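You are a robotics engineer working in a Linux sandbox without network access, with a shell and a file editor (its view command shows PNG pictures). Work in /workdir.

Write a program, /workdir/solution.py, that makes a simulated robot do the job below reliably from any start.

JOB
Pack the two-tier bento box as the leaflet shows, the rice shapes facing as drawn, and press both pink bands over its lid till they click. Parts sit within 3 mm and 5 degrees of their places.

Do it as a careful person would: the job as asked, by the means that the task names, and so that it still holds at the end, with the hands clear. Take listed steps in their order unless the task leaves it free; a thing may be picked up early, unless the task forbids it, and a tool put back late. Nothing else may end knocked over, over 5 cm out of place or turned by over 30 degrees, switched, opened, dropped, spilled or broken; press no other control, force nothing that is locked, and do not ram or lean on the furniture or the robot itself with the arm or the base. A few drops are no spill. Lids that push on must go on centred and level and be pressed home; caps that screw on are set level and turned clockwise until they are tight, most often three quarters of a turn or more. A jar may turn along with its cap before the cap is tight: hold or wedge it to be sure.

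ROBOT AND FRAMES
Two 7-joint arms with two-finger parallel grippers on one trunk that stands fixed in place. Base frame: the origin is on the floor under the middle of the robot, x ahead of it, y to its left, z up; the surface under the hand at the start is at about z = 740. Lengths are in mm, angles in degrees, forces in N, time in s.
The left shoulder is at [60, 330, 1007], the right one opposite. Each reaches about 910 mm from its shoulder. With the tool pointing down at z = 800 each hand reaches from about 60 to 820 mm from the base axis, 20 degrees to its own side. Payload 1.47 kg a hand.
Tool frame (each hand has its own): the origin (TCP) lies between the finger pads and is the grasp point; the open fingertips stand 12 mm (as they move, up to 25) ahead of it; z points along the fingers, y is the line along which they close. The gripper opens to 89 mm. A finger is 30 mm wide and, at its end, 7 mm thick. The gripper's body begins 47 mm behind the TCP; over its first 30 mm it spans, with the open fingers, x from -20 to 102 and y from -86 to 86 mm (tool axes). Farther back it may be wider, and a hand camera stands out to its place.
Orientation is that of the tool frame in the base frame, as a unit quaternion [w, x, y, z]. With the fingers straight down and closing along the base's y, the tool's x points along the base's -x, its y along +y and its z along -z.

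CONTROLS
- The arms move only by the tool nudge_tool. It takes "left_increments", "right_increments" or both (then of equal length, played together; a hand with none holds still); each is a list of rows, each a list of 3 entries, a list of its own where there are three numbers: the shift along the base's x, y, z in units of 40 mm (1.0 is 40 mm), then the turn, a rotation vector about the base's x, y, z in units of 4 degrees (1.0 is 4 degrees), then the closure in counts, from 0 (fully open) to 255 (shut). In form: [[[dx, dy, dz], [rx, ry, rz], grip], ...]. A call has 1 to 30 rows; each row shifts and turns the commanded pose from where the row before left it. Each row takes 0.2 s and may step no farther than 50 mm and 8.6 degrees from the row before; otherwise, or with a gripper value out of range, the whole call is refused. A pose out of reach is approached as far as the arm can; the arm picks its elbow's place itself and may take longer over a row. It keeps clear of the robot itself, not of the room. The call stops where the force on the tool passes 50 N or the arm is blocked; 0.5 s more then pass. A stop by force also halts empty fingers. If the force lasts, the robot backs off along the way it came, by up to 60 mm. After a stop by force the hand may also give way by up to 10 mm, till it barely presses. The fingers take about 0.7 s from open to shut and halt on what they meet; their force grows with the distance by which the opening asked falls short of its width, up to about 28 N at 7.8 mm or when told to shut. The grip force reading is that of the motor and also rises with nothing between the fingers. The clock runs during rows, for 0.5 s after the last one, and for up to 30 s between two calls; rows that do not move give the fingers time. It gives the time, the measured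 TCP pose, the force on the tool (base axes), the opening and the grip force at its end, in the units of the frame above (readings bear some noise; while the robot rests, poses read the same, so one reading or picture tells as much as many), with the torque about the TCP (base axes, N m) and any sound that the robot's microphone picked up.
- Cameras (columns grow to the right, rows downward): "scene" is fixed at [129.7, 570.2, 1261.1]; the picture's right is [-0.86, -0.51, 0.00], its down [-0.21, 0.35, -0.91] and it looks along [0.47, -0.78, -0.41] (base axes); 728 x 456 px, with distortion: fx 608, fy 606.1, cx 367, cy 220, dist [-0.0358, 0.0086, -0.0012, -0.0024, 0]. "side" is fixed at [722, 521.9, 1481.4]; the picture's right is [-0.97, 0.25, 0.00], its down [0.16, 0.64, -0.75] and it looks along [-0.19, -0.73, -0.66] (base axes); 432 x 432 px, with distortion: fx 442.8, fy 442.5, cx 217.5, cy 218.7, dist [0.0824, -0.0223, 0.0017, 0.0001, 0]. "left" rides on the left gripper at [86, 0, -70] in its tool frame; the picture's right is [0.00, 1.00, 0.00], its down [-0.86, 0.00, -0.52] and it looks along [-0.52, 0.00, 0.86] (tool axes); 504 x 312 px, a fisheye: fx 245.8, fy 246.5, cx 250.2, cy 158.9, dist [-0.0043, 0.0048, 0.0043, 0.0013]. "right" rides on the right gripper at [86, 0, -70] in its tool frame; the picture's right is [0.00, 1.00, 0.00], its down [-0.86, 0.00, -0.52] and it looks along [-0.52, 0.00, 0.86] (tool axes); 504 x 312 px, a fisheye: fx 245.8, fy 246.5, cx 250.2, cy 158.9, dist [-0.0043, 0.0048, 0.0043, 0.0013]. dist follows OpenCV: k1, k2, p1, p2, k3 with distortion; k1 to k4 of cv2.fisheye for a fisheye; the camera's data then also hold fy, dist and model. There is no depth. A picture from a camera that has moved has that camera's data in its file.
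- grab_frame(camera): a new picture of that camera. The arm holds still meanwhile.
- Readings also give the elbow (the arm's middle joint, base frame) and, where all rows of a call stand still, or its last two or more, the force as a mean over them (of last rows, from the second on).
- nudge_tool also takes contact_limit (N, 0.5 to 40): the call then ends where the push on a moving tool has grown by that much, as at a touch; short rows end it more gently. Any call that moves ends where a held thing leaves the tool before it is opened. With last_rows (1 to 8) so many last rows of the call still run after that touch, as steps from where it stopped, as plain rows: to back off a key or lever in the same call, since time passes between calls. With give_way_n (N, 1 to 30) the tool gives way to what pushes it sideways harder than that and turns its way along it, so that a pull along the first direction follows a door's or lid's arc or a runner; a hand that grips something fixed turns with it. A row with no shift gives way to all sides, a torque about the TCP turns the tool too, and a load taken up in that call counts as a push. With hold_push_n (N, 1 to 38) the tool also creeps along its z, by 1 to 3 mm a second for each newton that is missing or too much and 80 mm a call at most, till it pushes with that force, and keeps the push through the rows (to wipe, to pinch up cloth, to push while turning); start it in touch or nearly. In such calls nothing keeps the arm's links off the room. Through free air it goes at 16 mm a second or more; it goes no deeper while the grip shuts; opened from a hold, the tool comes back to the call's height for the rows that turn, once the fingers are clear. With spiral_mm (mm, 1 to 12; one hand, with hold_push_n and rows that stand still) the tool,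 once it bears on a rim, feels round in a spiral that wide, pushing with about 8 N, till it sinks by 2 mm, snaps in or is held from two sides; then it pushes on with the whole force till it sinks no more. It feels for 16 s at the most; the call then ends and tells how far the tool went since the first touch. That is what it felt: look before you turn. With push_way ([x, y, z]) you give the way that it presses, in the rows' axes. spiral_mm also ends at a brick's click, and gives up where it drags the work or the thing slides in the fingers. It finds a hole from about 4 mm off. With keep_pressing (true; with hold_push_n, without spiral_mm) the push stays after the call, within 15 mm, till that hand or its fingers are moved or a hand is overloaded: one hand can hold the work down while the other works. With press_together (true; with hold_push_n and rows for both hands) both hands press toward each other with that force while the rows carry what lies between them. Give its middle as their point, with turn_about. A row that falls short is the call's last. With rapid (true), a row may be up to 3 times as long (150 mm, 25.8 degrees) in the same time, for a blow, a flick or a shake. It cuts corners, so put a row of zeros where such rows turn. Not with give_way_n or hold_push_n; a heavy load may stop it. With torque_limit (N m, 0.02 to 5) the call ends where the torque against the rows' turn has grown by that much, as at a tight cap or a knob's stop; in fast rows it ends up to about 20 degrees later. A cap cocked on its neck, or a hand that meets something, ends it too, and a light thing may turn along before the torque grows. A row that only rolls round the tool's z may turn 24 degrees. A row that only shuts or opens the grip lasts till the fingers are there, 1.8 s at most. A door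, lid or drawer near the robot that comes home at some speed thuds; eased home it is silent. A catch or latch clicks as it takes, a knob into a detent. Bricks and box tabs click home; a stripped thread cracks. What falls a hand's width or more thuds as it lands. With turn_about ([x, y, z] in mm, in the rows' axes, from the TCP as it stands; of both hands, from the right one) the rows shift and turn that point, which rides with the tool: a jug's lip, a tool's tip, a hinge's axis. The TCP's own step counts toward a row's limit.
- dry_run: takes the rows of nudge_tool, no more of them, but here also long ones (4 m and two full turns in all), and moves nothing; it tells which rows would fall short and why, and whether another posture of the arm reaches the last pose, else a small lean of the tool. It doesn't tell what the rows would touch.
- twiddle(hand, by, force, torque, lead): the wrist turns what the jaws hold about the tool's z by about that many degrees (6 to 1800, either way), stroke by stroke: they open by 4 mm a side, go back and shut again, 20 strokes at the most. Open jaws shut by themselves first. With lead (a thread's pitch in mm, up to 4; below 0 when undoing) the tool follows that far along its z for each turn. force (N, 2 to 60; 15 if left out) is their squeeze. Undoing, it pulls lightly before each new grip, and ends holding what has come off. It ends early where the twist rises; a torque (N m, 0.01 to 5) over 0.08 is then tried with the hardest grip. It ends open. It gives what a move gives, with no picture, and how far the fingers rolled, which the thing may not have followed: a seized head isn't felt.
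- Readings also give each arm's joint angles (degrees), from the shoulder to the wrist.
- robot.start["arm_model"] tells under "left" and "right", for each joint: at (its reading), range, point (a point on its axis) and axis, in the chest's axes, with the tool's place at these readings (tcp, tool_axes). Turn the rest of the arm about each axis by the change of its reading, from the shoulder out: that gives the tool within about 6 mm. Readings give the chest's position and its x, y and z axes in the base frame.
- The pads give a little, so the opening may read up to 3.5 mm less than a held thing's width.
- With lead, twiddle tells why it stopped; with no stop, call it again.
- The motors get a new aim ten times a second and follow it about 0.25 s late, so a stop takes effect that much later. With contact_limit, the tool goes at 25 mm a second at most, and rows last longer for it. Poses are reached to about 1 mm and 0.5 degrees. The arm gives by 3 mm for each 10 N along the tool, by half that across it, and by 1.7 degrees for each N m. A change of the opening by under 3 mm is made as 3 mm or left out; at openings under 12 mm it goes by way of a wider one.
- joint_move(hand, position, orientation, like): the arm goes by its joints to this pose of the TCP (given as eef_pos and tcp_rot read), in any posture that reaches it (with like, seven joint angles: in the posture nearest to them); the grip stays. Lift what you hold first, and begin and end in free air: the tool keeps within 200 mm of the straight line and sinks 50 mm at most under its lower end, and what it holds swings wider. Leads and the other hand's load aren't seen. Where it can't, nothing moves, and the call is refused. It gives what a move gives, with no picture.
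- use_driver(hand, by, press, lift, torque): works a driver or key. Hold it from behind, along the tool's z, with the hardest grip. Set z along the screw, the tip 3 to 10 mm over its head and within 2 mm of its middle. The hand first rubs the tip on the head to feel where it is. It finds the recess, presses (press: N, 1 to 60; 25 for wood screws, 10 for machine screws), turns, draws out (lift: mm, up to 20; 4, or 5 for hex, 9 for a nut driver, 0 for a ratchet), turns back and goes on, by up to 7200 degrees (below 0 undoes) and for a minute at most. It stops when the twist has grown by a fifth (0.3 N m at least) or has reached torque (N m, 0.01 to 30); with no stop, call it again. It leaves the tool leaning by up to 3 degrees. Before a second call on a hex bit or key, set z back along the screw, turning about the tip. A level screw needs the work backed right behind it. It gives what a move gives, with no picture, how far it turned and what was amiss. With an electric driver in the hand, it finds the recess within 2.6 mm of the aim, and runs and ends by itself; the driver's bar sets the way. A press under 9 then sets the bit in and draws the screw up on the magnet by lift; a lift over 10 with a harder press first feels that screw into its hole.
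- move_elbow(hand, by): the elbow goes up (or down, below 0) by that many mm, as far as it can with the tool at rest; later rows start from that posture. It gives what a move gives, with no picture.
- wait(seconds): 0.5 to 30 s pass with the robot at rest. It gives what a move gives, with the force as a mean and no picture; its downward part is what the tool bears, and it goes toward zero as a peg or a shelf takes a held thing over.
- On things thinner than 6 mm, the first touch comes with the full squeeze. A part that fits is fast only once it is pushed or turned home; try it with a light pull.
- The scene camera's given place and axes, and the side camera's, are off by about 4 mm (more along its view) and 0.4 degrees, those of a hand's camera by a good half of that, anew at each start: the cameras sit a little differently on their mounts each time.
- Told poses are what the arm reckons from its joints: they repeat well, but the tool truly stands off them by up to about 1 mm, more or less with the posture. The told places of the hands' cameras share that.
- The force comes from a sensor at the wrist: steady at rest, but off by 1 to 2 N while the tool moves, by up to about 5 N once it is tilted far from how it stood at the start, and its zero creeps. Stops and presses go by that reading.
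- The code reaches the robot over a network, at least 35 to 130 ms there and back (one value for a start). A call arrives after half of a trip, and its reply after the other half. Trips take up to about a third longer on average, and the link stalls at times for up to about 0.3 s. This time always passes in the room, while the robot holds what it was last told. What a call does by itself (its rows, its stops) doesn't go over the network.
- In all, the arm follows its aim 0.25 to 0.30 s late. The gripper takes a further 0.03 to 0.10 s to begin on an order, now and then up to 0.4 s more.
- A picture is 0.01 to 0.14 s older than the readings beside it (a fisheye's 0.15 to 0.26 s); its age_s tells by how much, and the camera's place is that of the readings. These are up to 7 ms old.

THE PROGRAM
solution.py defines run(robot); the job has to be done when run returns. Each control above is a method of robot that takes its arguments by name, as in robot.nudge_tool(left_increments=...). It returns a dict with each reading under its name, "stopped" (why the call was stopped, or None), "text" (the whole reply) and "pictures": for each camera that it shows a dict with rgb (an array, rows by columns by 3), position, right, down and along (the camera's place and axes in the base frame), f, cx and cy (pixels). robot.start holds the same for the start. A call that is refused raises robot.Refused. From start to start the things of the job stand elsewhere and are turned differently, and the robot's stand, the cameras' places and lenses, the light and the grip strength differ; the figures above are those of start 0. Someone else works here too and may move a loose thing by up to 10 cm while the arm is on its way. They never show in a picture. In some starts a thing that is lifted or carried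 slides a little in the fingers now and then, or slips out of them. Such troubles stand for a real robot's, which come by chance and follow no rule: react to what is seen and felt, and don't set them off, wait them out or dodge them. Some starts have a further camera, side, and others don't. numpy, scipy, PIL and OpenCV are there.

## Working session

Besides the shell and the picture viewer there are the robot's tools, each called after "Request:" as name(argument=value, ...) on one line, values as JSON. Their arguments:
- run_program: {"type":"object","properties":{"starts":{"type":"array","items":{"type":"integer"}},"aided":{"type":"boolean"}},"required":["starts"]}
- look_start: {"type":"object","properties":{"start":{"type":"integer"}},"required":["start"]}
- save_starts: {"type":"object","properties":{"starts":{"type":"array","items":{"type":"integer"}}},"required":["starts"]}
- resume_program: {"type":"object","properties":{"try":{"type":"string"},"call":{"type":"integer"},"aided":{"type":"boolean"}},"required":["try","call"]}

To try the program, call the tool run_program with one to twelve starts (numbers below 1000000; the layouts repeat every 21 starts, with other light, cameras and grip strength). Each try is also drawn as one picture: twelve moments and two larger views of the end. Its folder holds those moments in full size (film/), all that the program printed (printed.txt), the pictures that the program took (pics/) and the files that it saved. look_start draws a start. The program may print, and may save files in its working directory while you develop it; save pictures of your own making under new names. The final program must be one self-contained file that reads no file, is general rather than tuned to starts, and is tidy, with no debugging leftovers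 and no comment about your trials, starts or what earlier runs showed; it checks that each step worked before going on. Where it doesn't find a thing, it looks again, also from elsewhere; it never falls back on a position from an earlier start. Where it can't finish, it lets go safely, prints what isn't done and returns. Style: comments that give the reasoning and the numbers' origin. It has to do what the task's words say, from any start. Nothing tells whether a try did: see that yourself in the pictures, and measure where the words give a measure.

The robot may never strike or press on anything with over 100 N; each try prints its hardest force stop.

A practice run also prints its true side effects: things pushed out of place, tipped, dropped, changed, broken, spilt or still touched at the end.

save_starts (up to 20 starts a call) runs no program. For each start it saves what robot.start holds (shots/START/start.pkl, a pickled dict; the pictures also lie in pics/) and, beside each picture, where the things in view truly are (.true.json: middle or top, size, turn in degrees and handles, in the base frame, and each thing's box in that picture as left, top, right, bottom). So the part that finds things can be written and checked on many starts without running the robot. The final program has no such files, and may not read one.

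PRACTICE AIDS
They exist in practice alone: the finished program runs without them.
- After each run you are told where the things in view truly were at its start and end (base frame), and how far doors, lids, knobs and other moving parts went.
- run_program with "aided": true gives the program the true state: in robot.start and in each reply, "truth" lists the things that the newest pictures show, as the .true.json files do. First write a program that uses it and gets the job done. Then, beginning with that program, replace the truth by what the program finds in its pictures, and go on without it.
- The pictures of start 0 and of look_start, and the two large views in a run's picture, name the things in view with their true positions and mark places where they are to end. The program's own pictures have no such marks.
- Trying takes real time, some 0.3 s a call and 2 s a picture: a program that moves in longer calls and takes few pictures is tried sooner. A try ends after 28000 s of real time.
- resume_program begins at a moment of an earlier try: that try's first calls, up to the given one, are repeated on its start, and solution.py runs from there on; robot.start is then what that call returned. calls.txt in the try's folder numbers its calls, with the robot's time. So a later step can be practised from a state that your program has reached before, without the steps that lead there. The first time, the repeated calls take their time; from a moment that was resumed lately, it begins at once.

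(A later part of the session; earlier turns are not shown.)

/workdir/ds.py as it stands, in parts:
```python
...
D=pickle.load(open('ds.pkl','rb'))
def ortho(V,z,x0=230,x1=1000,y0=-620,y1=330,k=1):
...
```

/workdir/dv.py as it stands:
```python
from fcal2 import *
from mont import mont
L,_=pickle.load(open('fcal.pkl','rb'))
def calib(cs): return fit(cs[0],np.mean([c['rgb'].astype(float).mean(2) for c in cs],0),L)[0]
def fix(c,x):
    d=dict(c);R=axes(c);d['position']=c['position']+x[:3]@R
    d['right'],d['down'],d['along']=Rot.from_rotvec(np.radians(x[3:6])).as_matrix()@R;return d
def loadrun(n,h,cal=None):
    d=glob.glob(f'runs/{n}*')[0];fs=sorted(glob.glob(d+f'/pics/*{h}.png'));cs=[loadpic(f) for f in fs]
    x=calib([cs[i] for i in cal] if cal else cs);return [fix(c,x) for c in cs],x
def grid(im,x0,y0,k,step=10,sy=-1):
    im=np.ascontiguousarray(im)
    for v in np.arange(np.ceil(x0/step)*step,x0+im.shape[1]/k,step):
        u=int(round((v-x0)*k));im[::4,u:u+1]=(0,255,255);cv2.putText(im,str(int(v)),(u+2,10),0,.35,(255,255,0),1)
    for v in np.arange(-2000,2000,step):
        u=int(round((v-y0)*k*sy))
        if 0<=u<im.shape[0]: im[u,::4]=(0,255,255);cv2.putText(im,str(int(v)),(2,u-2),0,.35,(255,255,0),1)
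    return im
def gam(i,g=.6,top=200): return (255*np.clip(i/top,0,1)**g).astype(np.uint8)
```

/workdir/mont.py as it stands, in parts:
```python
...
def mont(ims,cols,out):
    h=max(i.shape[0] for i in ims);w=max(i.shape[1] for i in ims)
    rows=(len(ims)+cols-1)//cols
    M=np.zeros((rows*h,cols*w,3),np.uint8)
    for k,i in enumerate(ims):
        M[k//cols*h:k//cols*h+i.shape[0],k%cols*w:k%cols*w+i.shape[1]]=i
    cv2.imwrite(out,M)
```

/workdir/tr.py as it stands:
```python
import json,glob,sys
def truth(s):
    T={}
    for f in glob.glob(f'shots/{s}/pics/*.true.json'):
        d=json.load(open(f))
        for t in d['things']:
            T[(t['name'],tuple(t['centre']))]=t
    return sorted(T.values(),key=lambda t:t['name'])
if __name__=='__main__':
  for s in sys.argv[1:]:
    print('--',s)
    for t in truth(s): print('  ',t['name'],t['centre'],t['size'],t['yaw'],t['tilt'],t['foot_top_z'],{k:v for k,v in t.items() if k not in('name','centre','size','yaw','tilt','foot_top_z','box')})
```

```bash
cd /workdir && cat src/c_camera.py
```

```text
# ------------------------------------------------------------------------------------- pictures

# Colours after white balance, as angle and length of (log R/G, log B/G) and as brightness:
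# (hue, its spread, least and most length, least and most brightness), read off the parts.
COLOURS = {
    'red': (-3, 11, .40, 9, 20, 999),
    'tomato': (-8, 9, .60, 9, 50, 999),
    'orange': (-27, 14, .58, 9, 30, 999),
    'brown': (-26, 9, .30, .85, 10, 150),
    'yellow': (-78, 18, .55, 9, 40, 999),
    'green': (-128, 32, .25, 9, 15, 999),
    'blue': (122, 30, .50, 9, 30, 999),
    'slate': (130, 40, .08, .50, 25, 200),
    'pink': (19, 15, .17, 9, 50, 999),
    'white': (0, 999, -1, .20, 100, 999),
    'black': (0, 999, -1, .20, -99, 75),
}
# The camera's nominal place on the gripper; the columns are the picture's right, down and along.
MOUNT = shift(86, 0, -70) @ turn(y=-31.16) @ turn(z=90)
# Edges of one open finger that show against anything (tool frame), and how many points on each.
FINGER_EDGES = [((-10.99, 44.83, 11.74), (9.01, 44.74, 11.63), 20),
                ((-13.92, 44.43, 7.01), (-13.43, 44.20, -17.97), 24),
                ((16.35, 51.18, 9.12), (16.87, 50.85, 1.16), 10),
                ((10.75, 56.38, -7.17), (11.45, 55.89, -19.17), 14),
                ((15.08, 50.00, 11.35), (15.04, 47.80, 11.36), 5)]


def fisheye(lens, points):
    """Pixels of points in the camera's own frame."""
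    across = np.maximum(np.hypot(points[..., 0], points[..., 1]), 1e-9)
    angle = np.arctan2(across, points[..., 2])
    square, k = angle * angle, lens['dist']
    scale = angle * (1 + square * (k[0] + square * (k[1] + square * (k[2] + square * k[3])))) / across
    return np.stack([lens['f'] * scale * points[..., 0] + lens['cx'],
                     lens['fy'] * scale * points[..., 1] + lens['cy']], -1)


def sample(image, pixels):
    pixels = pixels.astype(np.float32)
    return cv2.remap(image, pixels[..., 0], pixels[..., 1], cv2.INTER_LINEAR)


def peak(rows, index):
    """Where the parabola through each row's entry and its two neighbours peaks."""
    index = np.clip(index, 1, rows.shape[1] - 2)
    a, b, c = (rows[np.arange(len(rows)), index + i] for i in (-1, 0, 1))
    return index + np.clip((a - c) / (2 * np.minimum(a - 2 * b + c, -1e-6)), -1, 1)


def find_mount(frames):
    """The camera's true place on the gripper, from where the open fingers show. In the mean of
    many frames the room blurs away and the dark fingers stay sharp."""
    grey = np.mean([frame['rgb'].mean(2) for frame in frames], 0)
    edges = [(np.linspace(a, b, n) * (1, s, 1), s) for s in (-1, 1) for a, b, n in FINGER_EDGES]
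    points = np.vstack([p for p, _ in edges])
    along = np.vstack([np.gradient(p, axis=0) for p, _ in edges])
    middles = np.vstack([np.tile((5, 47 * s, -5), (len(p), 1)) for p, s in edges])

    def mount(error):
        return MOUNT @ shift(*error[:3]) @ turn(*-error[3:])

    def pixels(error, which=points):
        return fisheye(frames[0], carry(inverse(mount(error)), which))

    error = np.zeros(6)
    for reach in (14, 6, 3, 2):
        at = pixels(error)
        normal = unit(pixels(error, points + along) - at)[:, ::-1] * (-1, 1)
        normal *= np.sign(((at - pixels(error, middles)) * normal).sum(1))[:, None]
        steps = np.arange(-reach - 1, reach + 1.1, .25)
        line = at[:, None] + normal[:, None] * steps[:, None]
        profile = ndimage.map_coordinates(grey, [line[..., 1], line[..., 0]])
        rise = profile[:, 6:] - profile[:, :-6]
        seen = at + normal * (steps[3] + .25 * peak(rise, rise.argmax(1)))[:, None]
        # Mounts are off by about 2.5 mm and 0.25 degrees; edges are good to 0.6 px.
        error = least_squares(lambda e: np.r_[((pixels(e) - seen) * normal).sum(1),
                                              .6 * e[:3] / 2.5, .6 * e[3:] / .25],
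                              error, loss='soft_l1', f_scale=.5).x
    return mount(error)


def tool_of(frame):
    """The tool's pose when a frame was taken; the camera's is told with more digits."""
    told = shift(*frame['position'])
    told[:3, :3] = Rotation.from_matrix(np.array([frame[k] for k in ('right', 'down', 'along')]).T).as_matrix()
    return told @ inverse(MOUNT)


def find_white(frames):
    """Gains that make paper and wall neutral. They are the pale things above the table's level
    or behind its parts; glare on the wood would mislead."""
    pale = []
    rise = np.mgrid[820:1100:12, 745:1100:12, -600:500:12].reshape(3, -1).T[:, [0, 2, 1]]
    rise = rise[np.abs(rise[:, 0] - 880 - .58 * (rise[:, 2] - TABLE)) < 6]
    for frame in frames:
        pixels = fisheye(frame, carry(inverse(tool_of(frame) @ MOUNT), rise))
        inside = (np.abs(pixels - (250, 100)) < (215, 92)).all(1)
        pale.append(frame['rgb'][tuple(pixels[inside, ::-1].astype(int).T)].astype(float))
    pale = np.vstack(pale) + 1
    pale = pale[(pale.min(1) > .7 * pale.max(1)) & (pale.max(1) < 250) & (pale.min(1) > 100)]
    return np.median(pale.mean(1, keepdims=True) / pale, 0) if len(pale) > 30 else np.ones(3)


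class Picture:
    def __init__(self, frame, opening, mount, white):
        self.lens, self.tool = frame, tool_of(frame)
        self.pose = self.tool @ mount
        self.eye, self.to_camera = self.pose[:3, 3], inverse(self.pose)
        self.rgb = (frame['rgb'] * white).astype(np.float32)
        smooth = cv2.GaussianBlur(self.rgb, (0, 0), .7)
        logs = np.log(smooth + 8)
        a, b = logs[..., 0] - logs[..., 1], logs[..., 2] - logs[..., 1]
        self.hue, self.vivid, self.bright = np.degrees(np.arctan2(b, a)), np.hypot(a, b), smooth.max(2)
        self.shares = {}
        # The lens lights a circle of 265 px; the fingers and the gripper's body hide the rest.
        self.clear = np.zeros(self.hue.shape, np.uint8)
        cv2.circle(self.clear, (round(frame['cx']), round(frame['cy'])), 255, 1, -1)
        self.clear[:2] = self.clear[292:] = self.clear[:, :3] = self.clear[:, -3:] = 0
        for box in box_corners(hand_boxes(round(opening))[:8]):
            self.paint(self.clear, carry(self.tool, box), 0, 2)

    def pixels(self, points):
        return fisheye(self.lens, carry(self.to_camera, points))

    def share(self, colour):
        """How much each pixel is of that colour, 0 to 1."""
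        if colour not in self.shares:
            hue, spread, dull, vivid, dark, bright = COLOURS[colour]
            share = ramp(np.abs(wrap(self.hue - hue)), 1.3 * spread, .7 * spread)
            share *= ramp(self.vivid, dull - .05, dull + .05) * ramp(self.vivid, vivid + .05, vivid - .05)
            share *= ramp(self.bright, dark - 12, dark + 12) * ramp(self.bright, bright + 12, bright - 12)
            self.shares[colour] = share.astype(np.float32)
        return self.shares[colour]

    def outline(self, corners, step):
        """Points a step apart on a convex piece's outline, with their outward normals."""
        rays = corners - self.eye
        ahead = unit(unit(rays).mean(0))
        right = unit(np.cross(ahead, (.31, .89, .33)))
        flat = rays @ np.array([right, np.cross(ahead, right)]).T / np.maximum(rays @ ahead, 1)[:, None]
        loop = corners[cv2.convexHull(flat.astype(np.float32), returnPoints=False)[:, 0]]
        sides = np.roll(loop, -1, 0) - loop
        # Lengths as they show: a side that runs along the ray gets no points.
        lengths = np.linalg.norm(np.cross(sides, unit(loop - self.eye)), axis=1) + 1e-9
        ends = np.cumsum(lengths)
        at = np.arange(min(step, ends[-1]) / 2, ends[-1], step)
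        side = np.searchsorted(ends, at)
        points = loop[side] + sides[side] * (1 - (ends[side] - at) / lengths[side])[:, None]
        return points, unit(np.cross(sides[side], points - self.eye))

    def paint(self, mask, corners, value, grow):
        points, _ = self.outline(corners, 3)
        if carry(self.to_camera, points)[:, 2].max() > 0:
            polygon = [np.round(self.pixels(points)).astype(np.int32)]
            cv2.fillPoly(mask, polygon, value)
            cv2.polylines(mask, polygon, True, value, 2 * grow)

    def shows(self, points):
        pixels = np.round(self.pixels(points)).astype(int)
        rows, columns = self.clear.shape
        return self.clear[np.clip(pixels[..., 1], 0, rows - 1), np.clip(pixels[..., 0], 0, columns - 1)] > 0


def hidden(points, eye, things, grow=.5):
    """Which points have one of the things between them and the eye."""
    result = np.zeros(len(points), bool)
    for thing in things:
        to_thing = inverse(thing.pose)
        start = carry(to_thing, points)[:, None]
        way = carry(to_thing, eye) - start
        way = np.where(np.abs(way) < 1e-6, 1e-6, way)
        low = (thing.shape.bounds[:, 0] - grow - start) / way
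        high = (thing.shape.bounds[:, 1] + grow - start) / way
        enter, leave = np.minimum(low, high).max(2), np.maximum(low, high).min(2)
        result |= ((np.maximum(enter, .01) < leave) & (enter < 1)).any(1)
    return result


# ------------------------------------------------------------------------------------- fitting

# How far a fit may stray from its start: x, y, z, then the turns about them.
STANDING = np.array([30, 30, .02, .02, .02, 60])
FREE = np.array([30, 30, 10, 25, 25, 60])
# Brightness counts half as much as colour, since shadows and glare make edges too.
EDGE_WEIGHTS = (np.eye(3) - .5 / 3).astype(np.float32)


def visible_outline(thing, pose, picture, others):
    """For each colour the points of a thing's outline that a picture shows, with normals."""
    pieces = [(colour, carry(pose, piece)) for colour, piece in thing.shape.looks]
    step = np.clip(thing.shape.radius / 12, 2, 8)
    outlines = [picture.outline(piece, step) for _, piece in pieces]
    for i, ((colour, _), (points, normals)) in enumerate(zip(pieces, outlines)):
        keep = picture.shows(points + 2 * normals) & picture.shows(points)
        if not keep.any():
            continue
        keep &= ~hidden(points, picture.eye, others)
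        probes = picture.pixels(points + normals)
        for j, (loop, _) in enumerate(outlines):
            # A piece that stands on another colour keeps its outline there.
            if j != i and (pieces[j][0] == colour or j < i):
                polygon = picture.pixels(loop).astype(np.float32)
                keep &= [cv2.pointPolygonTest(polygon, tuple(p), False) < 0 for p in probes.tolist()]
        if keep.any():
            yield colour, points[keep], normals[keep]


def find_edges(picture, colour, points, normals, reach):
    """Looks across an outline, up to reach px, for the step from a colour to anything else.
    Returns the offsets in px, px per mm, and how well each step fits, 0 to 1."""
    at = picture.pixels(points)
    across = picture.pixels(points + normals) - at
    scale = np.linalg.norm(across, axis=1)
    steps = np.arange(-reach - 3, reach + 3.1, .5)
    line = at[:, None] + unit(across)[:, None] * steps[:, None]
    rise = ndimage.gaussian_filter1d(sample(picture.rgb, line), 1.4, axis=1, order=1)
    rise = 2 * np.linalg.norm(rise @ EDGE_WEIGHTS, axis=2)[:, 6:-6]
    share = ndimage.uniform_filter1d(sample(picture.share(colour), line), 5, axis=1)
    inside, outside = share[:, 2:-10], share[:, 10:-2]
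    contrast = .15 + .25 * inside + .6 * np.maximum(inside - outside, 0)
    steps = steps[6:-6]
    crest = rise >= ndimage.maximum_filter1d(rise, 3, axis=1)
    crest[:, [0, -1]] = False
    merit = crest * np.sqrt(rise) * contrast * np.exp(-.5 * (steps / reach) ** 2)
    best, rows = merit.argmax(1), np.arange(len(at))
    quality = crest[rows, best] * ramp(rise[rows, best], 1, 9) * contrast[rows, best]
    return steps[0] + .5 * peak(rise, best), scale, quality


def fit(thing, pictures, others, freedom, reaches=(6, 4, 2.5, 2, 2), start=None, axes=np.eye(3)):
    """Moves a thing's pose until its outlines lie on edges. Returns the pose, the share of the
    outline that was found, and how many outline points could be looked at."""
    pose = thing.pose if start is None else start
    moved, score, count = np.zeros(6), 0.0, 0
    near = [o for o in others if o is not thing and distance(o.pose, pose) < o.shape.radius + 220]
    frame = np.kron(np.eye(2), axes)
    prior = frame @ np.diag(1.0 / freedom ** 2) @ frame.T
    for reach in reaches:
        middle, rows = carry(pose, thing.shape.middle), []
        for picture in pictures:
            for colour, points, normals in visible_outline(thing, pose, picture, near):
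                offset, scale, quality = find_edges(picture, colour, points, normals, reach)
                slope = np.c_[normals, np.radians(np.cross(points - middle, normals))] * scale[:, None]
                rows.append(np.c_[slope, offset, quality])
        if not rows:
            return pose, 0.0, 0
        rows = np.vstack(rows)
        slope, offset, quality = rows[:, :6], rows[:, 6], rows[:, 7]
        step = np.zeros(6)
        for spread in np.array([1, .6, .35, .25]) * reach:
            # Neighbouring points share their errors, so each counts as good to 2 px only.
            weight = quality / (1 + ((offset - slope @ step) / spread) ** 2) / 4
            step = np.linalg.solve(slope.T * weight @ slope + prior, slope.T * weight @ offset - prior @ moved)
        moved += step
        pose = shift(*step[:3]) @ about(middle, turn(*step[3:])) @ pose
        score, count = np.mean(quality * np.exp(-.5 * ((offset - slope @ step) / .7) ** 2)), len(rows)
    return pose, score, count
```

```bash
cd /workdir && cat xlib.py && cat ds.py
```

```text
import numpy as np, time, pickle
from scipy.spatial.transform import Rotation as Rot
DOWN=np.array([[-1.,0,0],[0,1,0],[0,0,-1]])
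def q2R(q): return Rot.from_quat([q[1],q[2],q[3],q[0]]).as_matrix()
def R2q(R):
    q=Rot.from_matrix(R).as_quat(); return [float(q[3]),float(q[0]),float(q[1]),float(q[2])]
def Rz(a): return Rot.from_euler('z',a,degrees=True).as_matrix()
def Ry(a): return Rot.from_euler('y',a,degrees=True).as_matrix()
def Rx(a): return Rot.from_euler('x',a,degrees=True).as_matrix()
class Arm:
    def __init__(s,S,h): s.S=S;s.h=h;s.grip=0
    @property
    def p(s): return np.array(s.S['r'][s.h+'_eef_pos'],float)
    @property
    def R(s): return q2R(s.S['r'][s.h+'_tcp_rot'])
    @property
    def F(s): return np.array(s.S['r'][s.h+'_wrist_force'],float)
    @property
    def w(s): return s.S['r'][s.h+'_grip_width']
    def rows(s,p,R,step=40,rstep=8,grip=None):
        d=np.asarray(p,float)-s.p; rv=Rot.from_matrix(R@s.R.T).as_rotvec(degrees=True)
        n=int(max(1,np.ceil(np.linalg.norm(d)/step),np.ceil(np.linalg.norm(rv)/rstep)))
        return [[list(map(float,d/n/40)),list(map(float,rv/n/4)),int(s.grip)] for _ in range(n)]
    def play(s,rows,**kw):
        for i in range(0,len(rows),30):
            t=time.time()
            r=s.S['robot'].nudge_tool(**{s.h+'_increments':rows[i:i+30]},**kw); s.S['r']=r
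            print(f"{s.h} t={r['time_s']} p={s.p} rv={np.round(Rot.from_matrix(s.R@DOWN.T).as_rotvec(degrees=True),1)} F={s.F} w={s.w} gf={r[s.h+'_grasp_force']} stop={r['stopped']} q={r[s.h+'_joint angles']} real={time.time()-t:.1f}")
            if r['stopped']: print(r['text'][:600]);break
        return r
    def go(s,p,R=None,step=40,grip=None,rstep=8,**kw):
        if grip is not None: s.grip=grip
        return s.play(s.rows(p,s.R if R is None else R,step,rstep),**kw)
    def setgrip(s,g,n=1):
        s.grip=g; return s.play([[[0,0,0],[0,0,0],int(g)]]*n)
    def look(s,cam=None):
        t=time.time()
        r=s.S['robot'].grab_frame(camera=cam or s.h); print('look',cam or s.h,f'real={time.time()-t:.1f}'); s.S['last']=r
        return r['pictures'][cam or s.h]
def setup(robot):
    S={'robot':robot,'r':robot.start}
    return S,Arm(S,'left'),Arm(S,'right')
def viewpose(t,d,yaw=0,tilt=0,off=8):
    Rt=Rz(yaw)@Ry(-tilt)@DOWN
    a=np.radians(31-off); dirc=-np.sin(a)*Rt[:,0]+np.cos(a)*Rt[:,2]
    c=np.asarray(t,float)-dirc*d
    return c-86*Rt[:,0]+70*Rt[:,2],Rt
def jm(A,p,R,like=None):
    kw={} if like is None else {'like':like}
    try:
        r=A.S['robot'].joint_move(hand=A.h,position=[float(v) for v in p],orientation=R2q(R),**kw); A.S['r']=r
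        print('jm',A.h,r['time_s'],A.p,r[A.h+'_joint angles'],r['stopped'])
    except Exception as e: print('jm refused',e)

SH={'left':np.array([60.,330,1007]),'right':np.array([60.,-330,1007])}
UPPER=np.array([52.5,0,293.]);FORE=np.array([-77.5,0,342.5]);HAND=np.array([-76.,0,246.8])
FLIP=np.diag([-1.,-1,1])
def rzs(a):
    c,s=np.cos(a),np.sin(a);o=np.zeros_like(c);return np.stack([c,-s,o,s,c,o,o,o,o+1],-1).reshape(np.shape(a)+(3,3))
def rys(a):
    c,s=np.cos(a),np.sin(a);o=np.zeros_like(c);return np.stack([c,o,s,o,o+1,o,-s,o,c],-1).reshape(np.shape(a)+(3,3))
def sgn(h): return np.array([-1,1,-1,1,-1,1,-1.]) if h=='left' else np.ones(7)
def fk(h,q):
    q=np.radians(np.asarray(q,float)*sgn(h))
    R3=rzs(q[0])@rys(q[1])@rzs(q[2]);e=SH[h]+R3@UPPER
    R4=R3@rys(q[3]);w=e+R4@FORE;R6=R4@rzs(q[4])@rys(q[5])
    return w+R6@HAND,R6@rzs(q[6])@FLIP,e,w
def ik(h,p,R,near=None):
    q7=np.radians(np.tile(np.arange(-165,165.1,1.5),2));br=np.repeat([1,-1],len(q7)//2)
    R6=R@FLIP@rzs(-q7);D=p-R6@HAND-SH[h];d2=(D*D).sum(1)
    a,b=np.linalg.norm(UPPER),np.linalg.norm(FORE)
    c=(d2-a*a-b*b)/(2*a*b);ok=np.abs(c)<1
    q4=np.arctan2(52.5,293)+np.arctan2(77.5,342.5)+np.arccos(np.clip(c,-1,1))
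    D4=rys(-q4)@UPPER+FORE;D6=np.einsum('nji,nj->ni',R6,D)
    m=np.hypot(D6[:,0],D6[:,2]);k=D4[:,2]/m;ok&=np.abs(k)<=1.0005
    q6=np.arctan2(-D6[:,0],D6[:,2])+br*np.arccos(np.clip(k,-1,1));q6=(q6+np.pi*.6)%(2*np.pi)-np.pi*.6
    R5=R6@rys(-q6);D5=np.einsum('nji,nj->ni',R5,D)
    q5=np.arctan2(-D5[:,1]*np.sign(D4[:,0]),D5[:,0]*np.sign(D4[:,0]))
    R3=R5@rzs(-q5)@rys(-q4);s=np.where(R3[:,2,0]*0+np.einsum('ni,ni->n',R3[:,:2,2],D[:,:2])>=0,1,-1)
    q2=s*np.arccos(np.clip(R3[:,2,2],-1,1));q1=np.arctan2(s*R3[:,1,2],s*R3[:,0,2]);q3=np.arctan2(s*R3[:,2,1],-s*R3[:,2,0])
    Q=np.degrees(np.stack([q1,q2,q3,q4,q5,q6,q7],1));E=SH[h]+R3@UPPER
    ok&=(np.abs(Q[:,[0,2,4]])<165).all(1)&(np.abs(Q[:,1])<110)&(Q[:,3]<170)&(Q[:,5]>-85)&(Q[:,5]<165)
    if not ok.any(): return None
    n=np.cross(D,[0,0,1.]);n/=np.linalg.norm(n,axis=1)[:,None]
    side=np.einsum('ni,ni->n',E-SH[h],n)
    cost=np.abs(side)+(1300-E[:,2])*.5+np.maximum(np.abs(Q[:,6])-145,0)*4+(E[:,1]<-450)*1e3
    cost[~ok]=1e9;i=np.argmin(cost)
    return Q[i]*sgn(h)
def jgo(A,p,R):
    q=ik(A.h,np.asarray(p,float),R)
    if q is None: print('NO IK',p); return False
    print('ik',np.round(q,1)); jm(A,p,R,[float(v) for v in q]); return True
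class H:
    def __init__(s,S,h): s.S=S;s.h=h;s.g=0;s.rb=S['robot'];s.p=s.mp;s.R=s.mR
    mp=property(lambda s:np.array(s.S['r'][s.h+'_eef_pos'],float))
    mR=property(lambda s:q2R(s.S['r'][s.h+'_tcp_rot']))
    F=property(lambda s:np.array(s.S['r'][s.h+'_wrist_force'],float))
    w=property(lambda s:s.S['r'][s.h+'_grip_width'])
    def say(s,t=''):
        r=s.S['r'];print(t,s.h[0],f"t={r['time_s']} p={s.mp.tolist()} F={s.F.tolist()} T={r[s.h+'_wrist_torque']} w={s.w} gf={r[s.h+'_grasp_force']}",r['stopped'] or '',[l for l in r['text'].split('\n') if 'sound' in l.lower() or 'click' in l.lower() or 'thud' in l.lower()] or '')
    def jump(s,p,R):
        q=ik(s.h,np.array(p,float),R)
        if q is None: print('no ik',p);return False
        try: s.S['r']=s.rb.joint_move(hand=s.h,position=[float(v) for v in p],orientation=R2q(R),like=[float(v) for v in q])
        except s.rb.Refused as e: print('refused',p,e);return False
        s.p=np.array(p,float);s.R=R;return True
    def go(s,p,R=None,step=40,still=0,**kw):
        R=s.R if R is None else R
        d=np.asarray(p,float)-s.p; rv=Rot.from_matrix(R@s.R.T).as_rotvec(degrees=True)
        n=int(max(1,np.ceil(np.linalg.norm(d)/step),np.ceil(np.linalg.norm(rv)/8)))
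        rows=[[list(map(float,d/n/40)),list(map(float,rv/n/4)),int(s.g)] for _ in range(n)]+[[[0,0,0],[0,0,0],int(s.g)]]*still
        p0=s.p;s.p=np.array(p,float);s.R=R
        for i in range(0,len(rows),30):
            s.S['r']=r=s.rb.nudge_tool(**{s.h+'_increments':rows[i:i+30]},**kw)
            if r['stopped']:
                u=d/max(np.linalg.norm(d),1e-9);s.p=p0+u*((s.mp-p0)@u);break
        return r['stopped']
    def by(s,d,**kw): return s.go(s.p+d,**kw)
    def grip(s,g,n=1):
        s.g=g;s.S['r']=s.rb.nudge_tool(**{s.h+'_increments':[[[0,0,0],[0,0,0],int(g)]]*n})
    def width(s,w,n=1): s.grip(int(round(np.interp(-w,[-88.8,-72,-54,-43.9,-36.7,-30,-18.7,-7.9,0],[0,50,100,130,150,170,200,230,252]))),n)
    def wait(s,t=.5): s.S['r']=s.rb.wait(seconds=t)
    def look(s,cam=None):
        s.wait();r=s.rb.grab_frame(camera=cam or s.h);s.S['truth']=r.get('truth');return r['pictures'][cam or s.h]
def hands(robot):
    S={'robot':robot,'r':robot.start,'truth':robot.start.get('truth')}
    return S,H(S,'left'),H(S,'right')
def tru(S,name): return sorted([t for t in S['truth'] if name in t['name']],key=lambda t:t['centre'][1])
def show(S,name): print('  ',[(t['centre'],t['yaw'],t['tilt'],t['foot_top_z']) for t in tru(S,name)])
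from dv import *
import os
from tr import truth
def build():
    D={}
    for s in range(21):
        d=[p for p in glob.glob(f'runs/0[01][019]_start{s}') if p[5:8] in('009','010','011')][-1];V=[]
        for h in('left','right'):
            cs=[loadpic(f) for f in sorted(glob.glob(d+f'/pics/*{h}.png'))]
            x=calib(cs);V+=[dict(fix(c,x),hand=h) for c in cs]
        D[s]=dict(views=V,truth=truth(s),raw=d)
    pickle.dump(D,open('ds.pkl','wb'))
if not os.path.exists('ds.pkl'): build()
D=pickle.load(open('ds.pkl','rb'))
def ortho(V,z,x0=230,x1=1000,y0=-620,y1=330,k=1):
    g=np.mgrid[x1:x0:-1/k,y1:y0:-1/k];P=np.stack([g[0],g[1],0*g[0]+z],-1);acc=0;W=0
    for c in V:
        m=proj(c,P).astype(np.float32);im=cv2.remap(c['rgb'],m[...,0],m[...,1],cv2.INTER_LINEAR).astype(float)
        d=P-c['position'];cs=-d[...,2]/np.linalg.norm(d,axis=-1)
        ok=(m[...,0]>20)&(m[...,0]<484)&(m[...,1]>2)&((m[...,1]<190)|((abs(m[...,0]-250)<70)&(m[...,1]<280)))
        w=ok*cs**40+1e-30*ok;acc=acc+im*w[...,None];W=W+w
    return (acc/(W[...,None]+1e-60)).astype(np.uint8)
```

```bash
cd /workdir && cat cam.py dv.py tr.py mm.py mont.py e6.py; ls runs; ls runs/010_start1 runs/010_start1/pics; python -c "
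from tr import *
for t in truth(1): print(t)
"
```

```text
import numpy as np, cv2, json
def loadpic(p):
    d=json.load(open(p[:-4]+'.json')); d={k:(np.array(v,float) if isinstance(v,list) else v) for k,v in d.items()}
    d['rgb']=cv2.imread(p)[:,:,::-1].copy(); return d
def axes(c):
    R=np.array([c['right'],c['down'],c['along']],float)
    u,s,vt=np.linalg.svd(R); return u@vt
def proj(c,P):
    P=np.asarray(P,float); sh=P.shape[:-1]
    Q=(P.reshape(-1,3)-c['position'])@axes(c).T
    k=c['dist']
    if c['model']=='fisheye':
        r=np.hypot(Q[:,0],Q[:,1]); th=np.arctan2(r,Q[:,2]); t2=th*th
        td=th*(1+t2*(k[0]+t2*(k[1]+t2*(k[2]+t2*k[3])))); s=td/np.maximum(r,1e-9)
        x=Q[:,0]*s;y=Q[:,1]*s
    else:
        a=Q[:,0]/Q[:,2];b=Q[:,1]/Q[:,2];r2=a*a+b*b;g=1+r2*(k[0]+r2*(k[1]+r2*k[4]))
        x=a*g+2*k[2]*a*b+k[3]*(r2+2*a*a);y=b*g+k[2]*(r2+2*b*b)+2*k[3]*a*b
    return np.stack([c['f']*x+c['cx'],c['fy']*y+c['cy']],-1).reshape(sh+(2,))
def ray(c,uv):
    uv=np.asarray(uv,float); sh=uv.shape[:-1]; uv=uv.reshape(-1,2)
    x=(uv[:,0]-c['cx'])/c['f'];y=(uv[:,1]-c['cy'])/c['fy'];k=c['dist']
    if c['model']=='fisheye':
        td=np.hypot(x,y);th=td.copy()
        for _ in range(8):
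            t2=th*th; th=td/(1+t2*(k[0]+t2*(k[1]+t2*(k[2]+t2*k[3]))))
        s=np.sin(th)/np.maximum(td,1e-9); Q=np.stack([x*s,y*s,np.cos(th)],-1)
    else:
        a,b=x.copy(),y.copy()
        for _ in range(8):
            r2=a*a+b*b;g=1+r2*(k[0]+r2*(k[1]+r2*k[4]))
            a,b=(x-2*k[2]*a*b-k[3]*(r2+2*a*a))/g,(y-k[2]*(r2+2*b*b)-2*k[3]*a*b)/g
        Q=np.stack([a,b,np.ones_like(a)],-1);Q/=np.linalg.norm(Q,axis=1,keepdims=True)
    return (Q@axes(c)).reshape(sh+(3,))
def onz(c,uv,z):
    d=ray(c,uv); t=(z-c['position'][2])/d[...,2]; return c['position']+d*t[...,None]
def tri(obs):
    A=np.zeros((3,3));b=np.zeros(3)
    for c,uv in obs:
        d=ray(c,uv);M=np.eye(3)-np.outer(d,d);A+=M;b+=M@c['position']
    return np.linalg.solve(A,b)
def plane(c,o,u,v,nu,nv):
    g=np.mgrid[0:nv,0:nu].astype(float)
    P=np.asarray(o)+g[1][...,None]*np.asarray(u)+g[0][...,None]*np.asarray(v)
    m=proj(c,P).astype(np.float32)
    return cv2.remap(c['rgb'],m[...,0],m[...,1],cv2.INTER_CUBIC)
from fcal2 import *
from mont import mont
L,_=pickle.load(open('fcal.pkl','rb'))
def calib(cs): return fit(cs[0],np.mean([c['rgb'].astype(float).mean(2) for c in cs],0),L)[0]
def fix(c,x):
    d=dict(c);R=axes(c);d['position']=c['position']+x[:3]@R
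    d['right'],d['down'],d['along']=Rot.from_rotvec(np.radians(x[3:6])).as_matrix()@R;return d
def loadrun(n,h,cal=None):
    d=glob.glob(f'runs/{n}*')[0];fs=sorted(glob.glob(d+f'/pics/*{h}.png'));cs=[loadpic(f) for f in fs]
    x=calib([cs[i] for i in cal] if cal else cs);return [fix(c,x) for c in cs],x
def grid(im,x0,y0,k,step=10,sy=-1):
    im=np.ascontiguousarray(im)
    for v in np.arange(np.ceil(x0/step)*step,x0+im.shape[1]/k,step):
        u=int(round((v-x0)*k));im[::4,u:u+1]=(0,255,255);cv2.putText(im,str(int(v)),(u+2,10),0,.35,(255,255,0),1)
    for v in np.arange(-2000,2000,step):
        u=int(round((v-y0)*k*sy))
        if 0<=u<im.shape[0]: im[u,::4]=(0,255,255);cv2.putText(im,str(int(v)),(2,u-2),0,.35,(255,255,0),1)
    return im
def gam(i,g=.6,top=200): return (255*np.clip(i/top,0,1)**g).astype(np.uint8)
import json,glob,sys
def truth(s):
    T={}
    for f in glob.glob(f'shots/{s}/pics/*.true.json'):
        d=json.load(open(f))
        for t in d['things']:
            T[(t['name'],tuple(t['centre']))]=t
    return sorted(T.values(),key=lambda t:t['name'])
if __name__=='__main__':
  for s in sys.argv[1:]:
    print('--',s)
    for t in truth(s): print('  ',t['name'],t['centre'],t['size'],t['yaw'],t['tilt'],t['foot_top_z'],{k:v for k,v in t.items() if k not in('name','centre','size','yaw','tilt','foot_top_z','box')})
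import sys,glob,cv2
from mont import mont
# mm.py rundir from to cols scale
d=glob.glob(f'runs/{sys.argv[1]}*')[0];fs=[f for f in sorted(glob.glob(d+'/pics/*.png')) if '/000_' not in f]
a,b,c=[int(v) for v in sys.argv[2:5]];k=float(sys.argv[5]) if len(sys.argv)>5 else 1
ims=[]
for f in fs[a:b]:
    i=cv2.resize(cv2.imread(f),None,fx=k,fy=k,interpolation=cv2.INTER_CUBIC if k>=1 else cv2.INTER_AREA);cv2.putText(i,f.split('/')[-1][:5],(2,14),0,.5,(0,255,255),1);ims.append(i)
print(len(fs));mont(ims,c,'v/a.png')
import sys,cv2,numpy as np
def mont(ims,cols,out):
    h=max(i.shape[0] for i in ims);w=max(i.shape[1] for i in ims)
    rows=(len(ims)+cols-1)//cols
    M=np.zeros((rows*h,cols*w,3),np.uint8)
    for k,i in enumerate(ims):
        M[k//cols*h:k//cols*h+i.shape[0],k%cols*w:k%cols*w+i.shape[1]]=i
    cv2.imwrite(out,M)
def run(robot):
    S,L,Rr=setup(robot)
    def J(A,p,yaw,tilt=0,look=True):
        R=Rz(yaw)@Ry(-tilt)@DOWN;q=ik(A.h,np.array(p,float),R)
        if q is None: print('no ik',p);return
        try: S['r']=robot.joint_move(hand=A.h,position=[float(v) for v in p],orientation=R2q(R),like=[float(v) for v in q])
        except robot.Refused as e: print('ref',p,e);return
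        if S['r']['stopped']: print(p,S['r']['stopped'])
        if look: robot.wait(seconds=.5);robot.grab_frame(camera=A.h)
    S['r']=robot.nudge_tool(right_increments=Rr.rows([400,-300,1040],Rr.R))
    J(Rr,[320,-300,1000],270,look=False)
    J(L,[430,60,990],90)
    J(L,[690,190,970],90)
    J(L,[690,170,970],270)
    J(L,[430,120,990],270)
    J(L,[320,380,1000],270,look=False)
    J(Rr,[430,-340,990],270)
    J(Rr,[430,-130,990],270)
    J(Rr,[640,-90,970],270)
    J(Rr,[720,-280,960],270)
    J(Rr,[600,-380,960],270)
    J(Rr,[720,-340,960],25,8)
    J(Rr,[690,-140,970],40,5)
    J(Rr,[540,-250,990],90)
    J(Rr,[400,-300,990],30)
003_start0
004_start0
005_start12
006_start0
007_start0
008_start0
009_start0
009_start2
010_start1
010_start10
010_start11
010_start12
010_start3
010_start4
010_start5
010_start6
010_start7
010_start8
010_start9
011_start13
011_start14
011_start15
011_start16
011_start17
011_start18
011_start19
011_start20
012_start12
013_start12
014_start12
015_start12
016_start12
017_start12
018_start12
019_start12
020_start12
021_start12
022_start0
023_start18
runs/010_start1:
calls.txt
film
film.png
pics
printed.txt
solution.py

runs/010_start1/pics:
000_left.json
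000_left.png
000_right.json
000_right.png
000_scene.json
000_scene.png
000_side.json
000_side.png
006_left.json
006_left.png
010_left.json
010_left.png
014_left.json
014_left.png
017_left.json
017_left.png
022_right.json
022_right.png
026_right.json
026_right.png
029_right.json
029_right.png
033_right.json
033_right.png
036_right.json
036_right.png
040_right.json
040_right.png
043_right.json
043_right.png
047_right.json
047_right.png
050_right.json
050_right.png
{'name': 'bento box', 'centre': [672.0, -107.0, 763.0], 'size': [174.0, 108.0, 45.0], 'yaw': -90.0, 'tilt': 0, 'foot_top_z': [740.0, 785.0], 'box': [106, 174, 208, 235]}
{'name': 'bento lid', 'centre': [800.0, -125.0, 760.0], 'size': [174.0, 96.0, 39.0], 'yaw': -92.0, 'tilt': 0, 'foot_top_z': [740.0, 779.0], 'box': [161, 232, 206, 261]}
{'name': 'cherry tomato', 'centre': [658.0, -246.0, 752.0], 'size': [27.0, 27.0, 24.0], 'yaw': 40.0, 'tilt': 0, 'foot_top_z': [740.0, 764.0], 'box': [91, 186, 104, 201]}
{'name': 'green divider', 'centre': [564.0, 146.0, 764.0], 'size': [4.0, 87.0, 33.0], 'yaw': -116.0, 'tilt': 0, 'foot_top_z': [748.0, 781.0], 'box': [288, 129, 323, 184]}
{'name': 'green divider', 'centre': [547.0, 110.0, 764.0], 'size': [4.0, 87.0, 33.0], 'yaw': -116.0, 'tilt': 0, 'foot_top_z': [748.0, 781.0], 'box': [267, 118, 300, 174]}
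{'name': 'green divider', 'centre': [529.0, 74.0, 764.0], 'size': [4.0, 87.0, 33.0], 'yaw': -116.0, 'tilt': 0, 'foot_top_z': [748.0, 781.0], 'box': [244, 107, 275, 165]}
{'name': 'green divider', 'centre': [512.0, 38.0, 764.0], 'size': [4.0, 87.0, 33.0], 'yaw': -116.0, 'tilt': 0, 'foot_top_z': [748.0, 781.0], 'box': [218, 94, 246, 155]}
{'name': 'heart onigiri', 'centre': [590.0, -464.0, 753.0], 'size': [45.0, 41.0, 26.0], 'yaw': 21.0, 'tilt': 0, 'foot_top_z': [740.0, 767.0], 'box': [12, 152, 29, 174]}
{'name': 'heart onigiri', 'centre': [510.0, -378.0, 762.0], 'size': [45.0, 41.0, 26.0], 'yaw': 105.0, 'tilt': 0, 'foot_top_z': [749.0, 776.0], 'box': [15, 119, 36, 145]}
{'name': 'meatball', 'centre': [757.0, -228.0, 752.0], 'size': [27.0, 27.0, 25.0], 'yaw': 136.0, 'tilt': 175, 'foot_top_z': [738.0, 766.0], 'box': [113, 222, 125, 235]}
{'name': 'omelette roll', 'centre': [842.0, -436.0, 758.0], 'size': [36.0, 36.0, 26.0], 'yaw': 139.0, 'tilt': 23, 'foot_top_z': [738.0, 778.0], 'box': [59, 234, 76, 251]}
{'name': 'omelette roll', 'centre': [616.0, -391.0, 762.0], 'size': [36.0, 36.0, 26.0], 'yaw': 129.0, 'tilt': 0, 'foot_top_z': [749.0, 775.0], 'box': [31, 166, 50, 188]}
{'name': 'orange food cup', 'centre': [422.0, -427.0, 750.0], 'size': [39.0, 39.0, 20.0], 'yaw': -60.0, 'tilt': 0, 'foot_top_z': [740.0, 760.0], 'box': [-6, 79, 15, 105]}
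{'name': 'orange food cup', 'centre': [419.0, -340.0, 750.0], 'size': [39.0, 39.0, 20.0], 'yaw': 128.0, 'tilt': 0, 'foot_top_z': [740.0, 760.0], 'box': [16, 70, 40, 98]}
{'name': 'triangle onigiri', 'centre': [444.0, -244.0, 753.0], 'size': [45.0, 41.0, 26.0], 'yaw': 119.0, 'tilt': 0, 'foot_top_z': [740.0, 766.0], 'box': [51, 75, 82, 109]}
{'name': 'upper bento tier', 'centre': [717.0, 97.0, 766.0], 'size': [174.0, 96.0, 51.0], 'yaw': 75.0, 'tilt': 0, 'foot_top_z': [740.0, 791.0], 'box': [216, 193, 322, 259]}
```

View /workdir/start0/pics/000_scene.png

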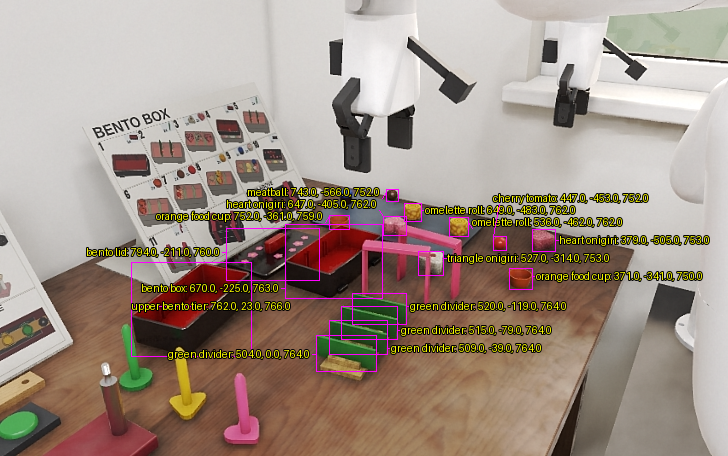

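```bash
cd /workdir && cat > t.py <<'E'
from ds import *
ims=[]
for s in (0,1,2,3,9,18):
    im=ortho(D[s]['views'],755,k=.8)[:,:,::-1].copy();cv2.putText(im,str(s),(5,20),0,.7,(0,255,255),2);ims.append(im)
mont(ims,2,'v/a.png')
E
python t.py
```

```text
(no output)
```

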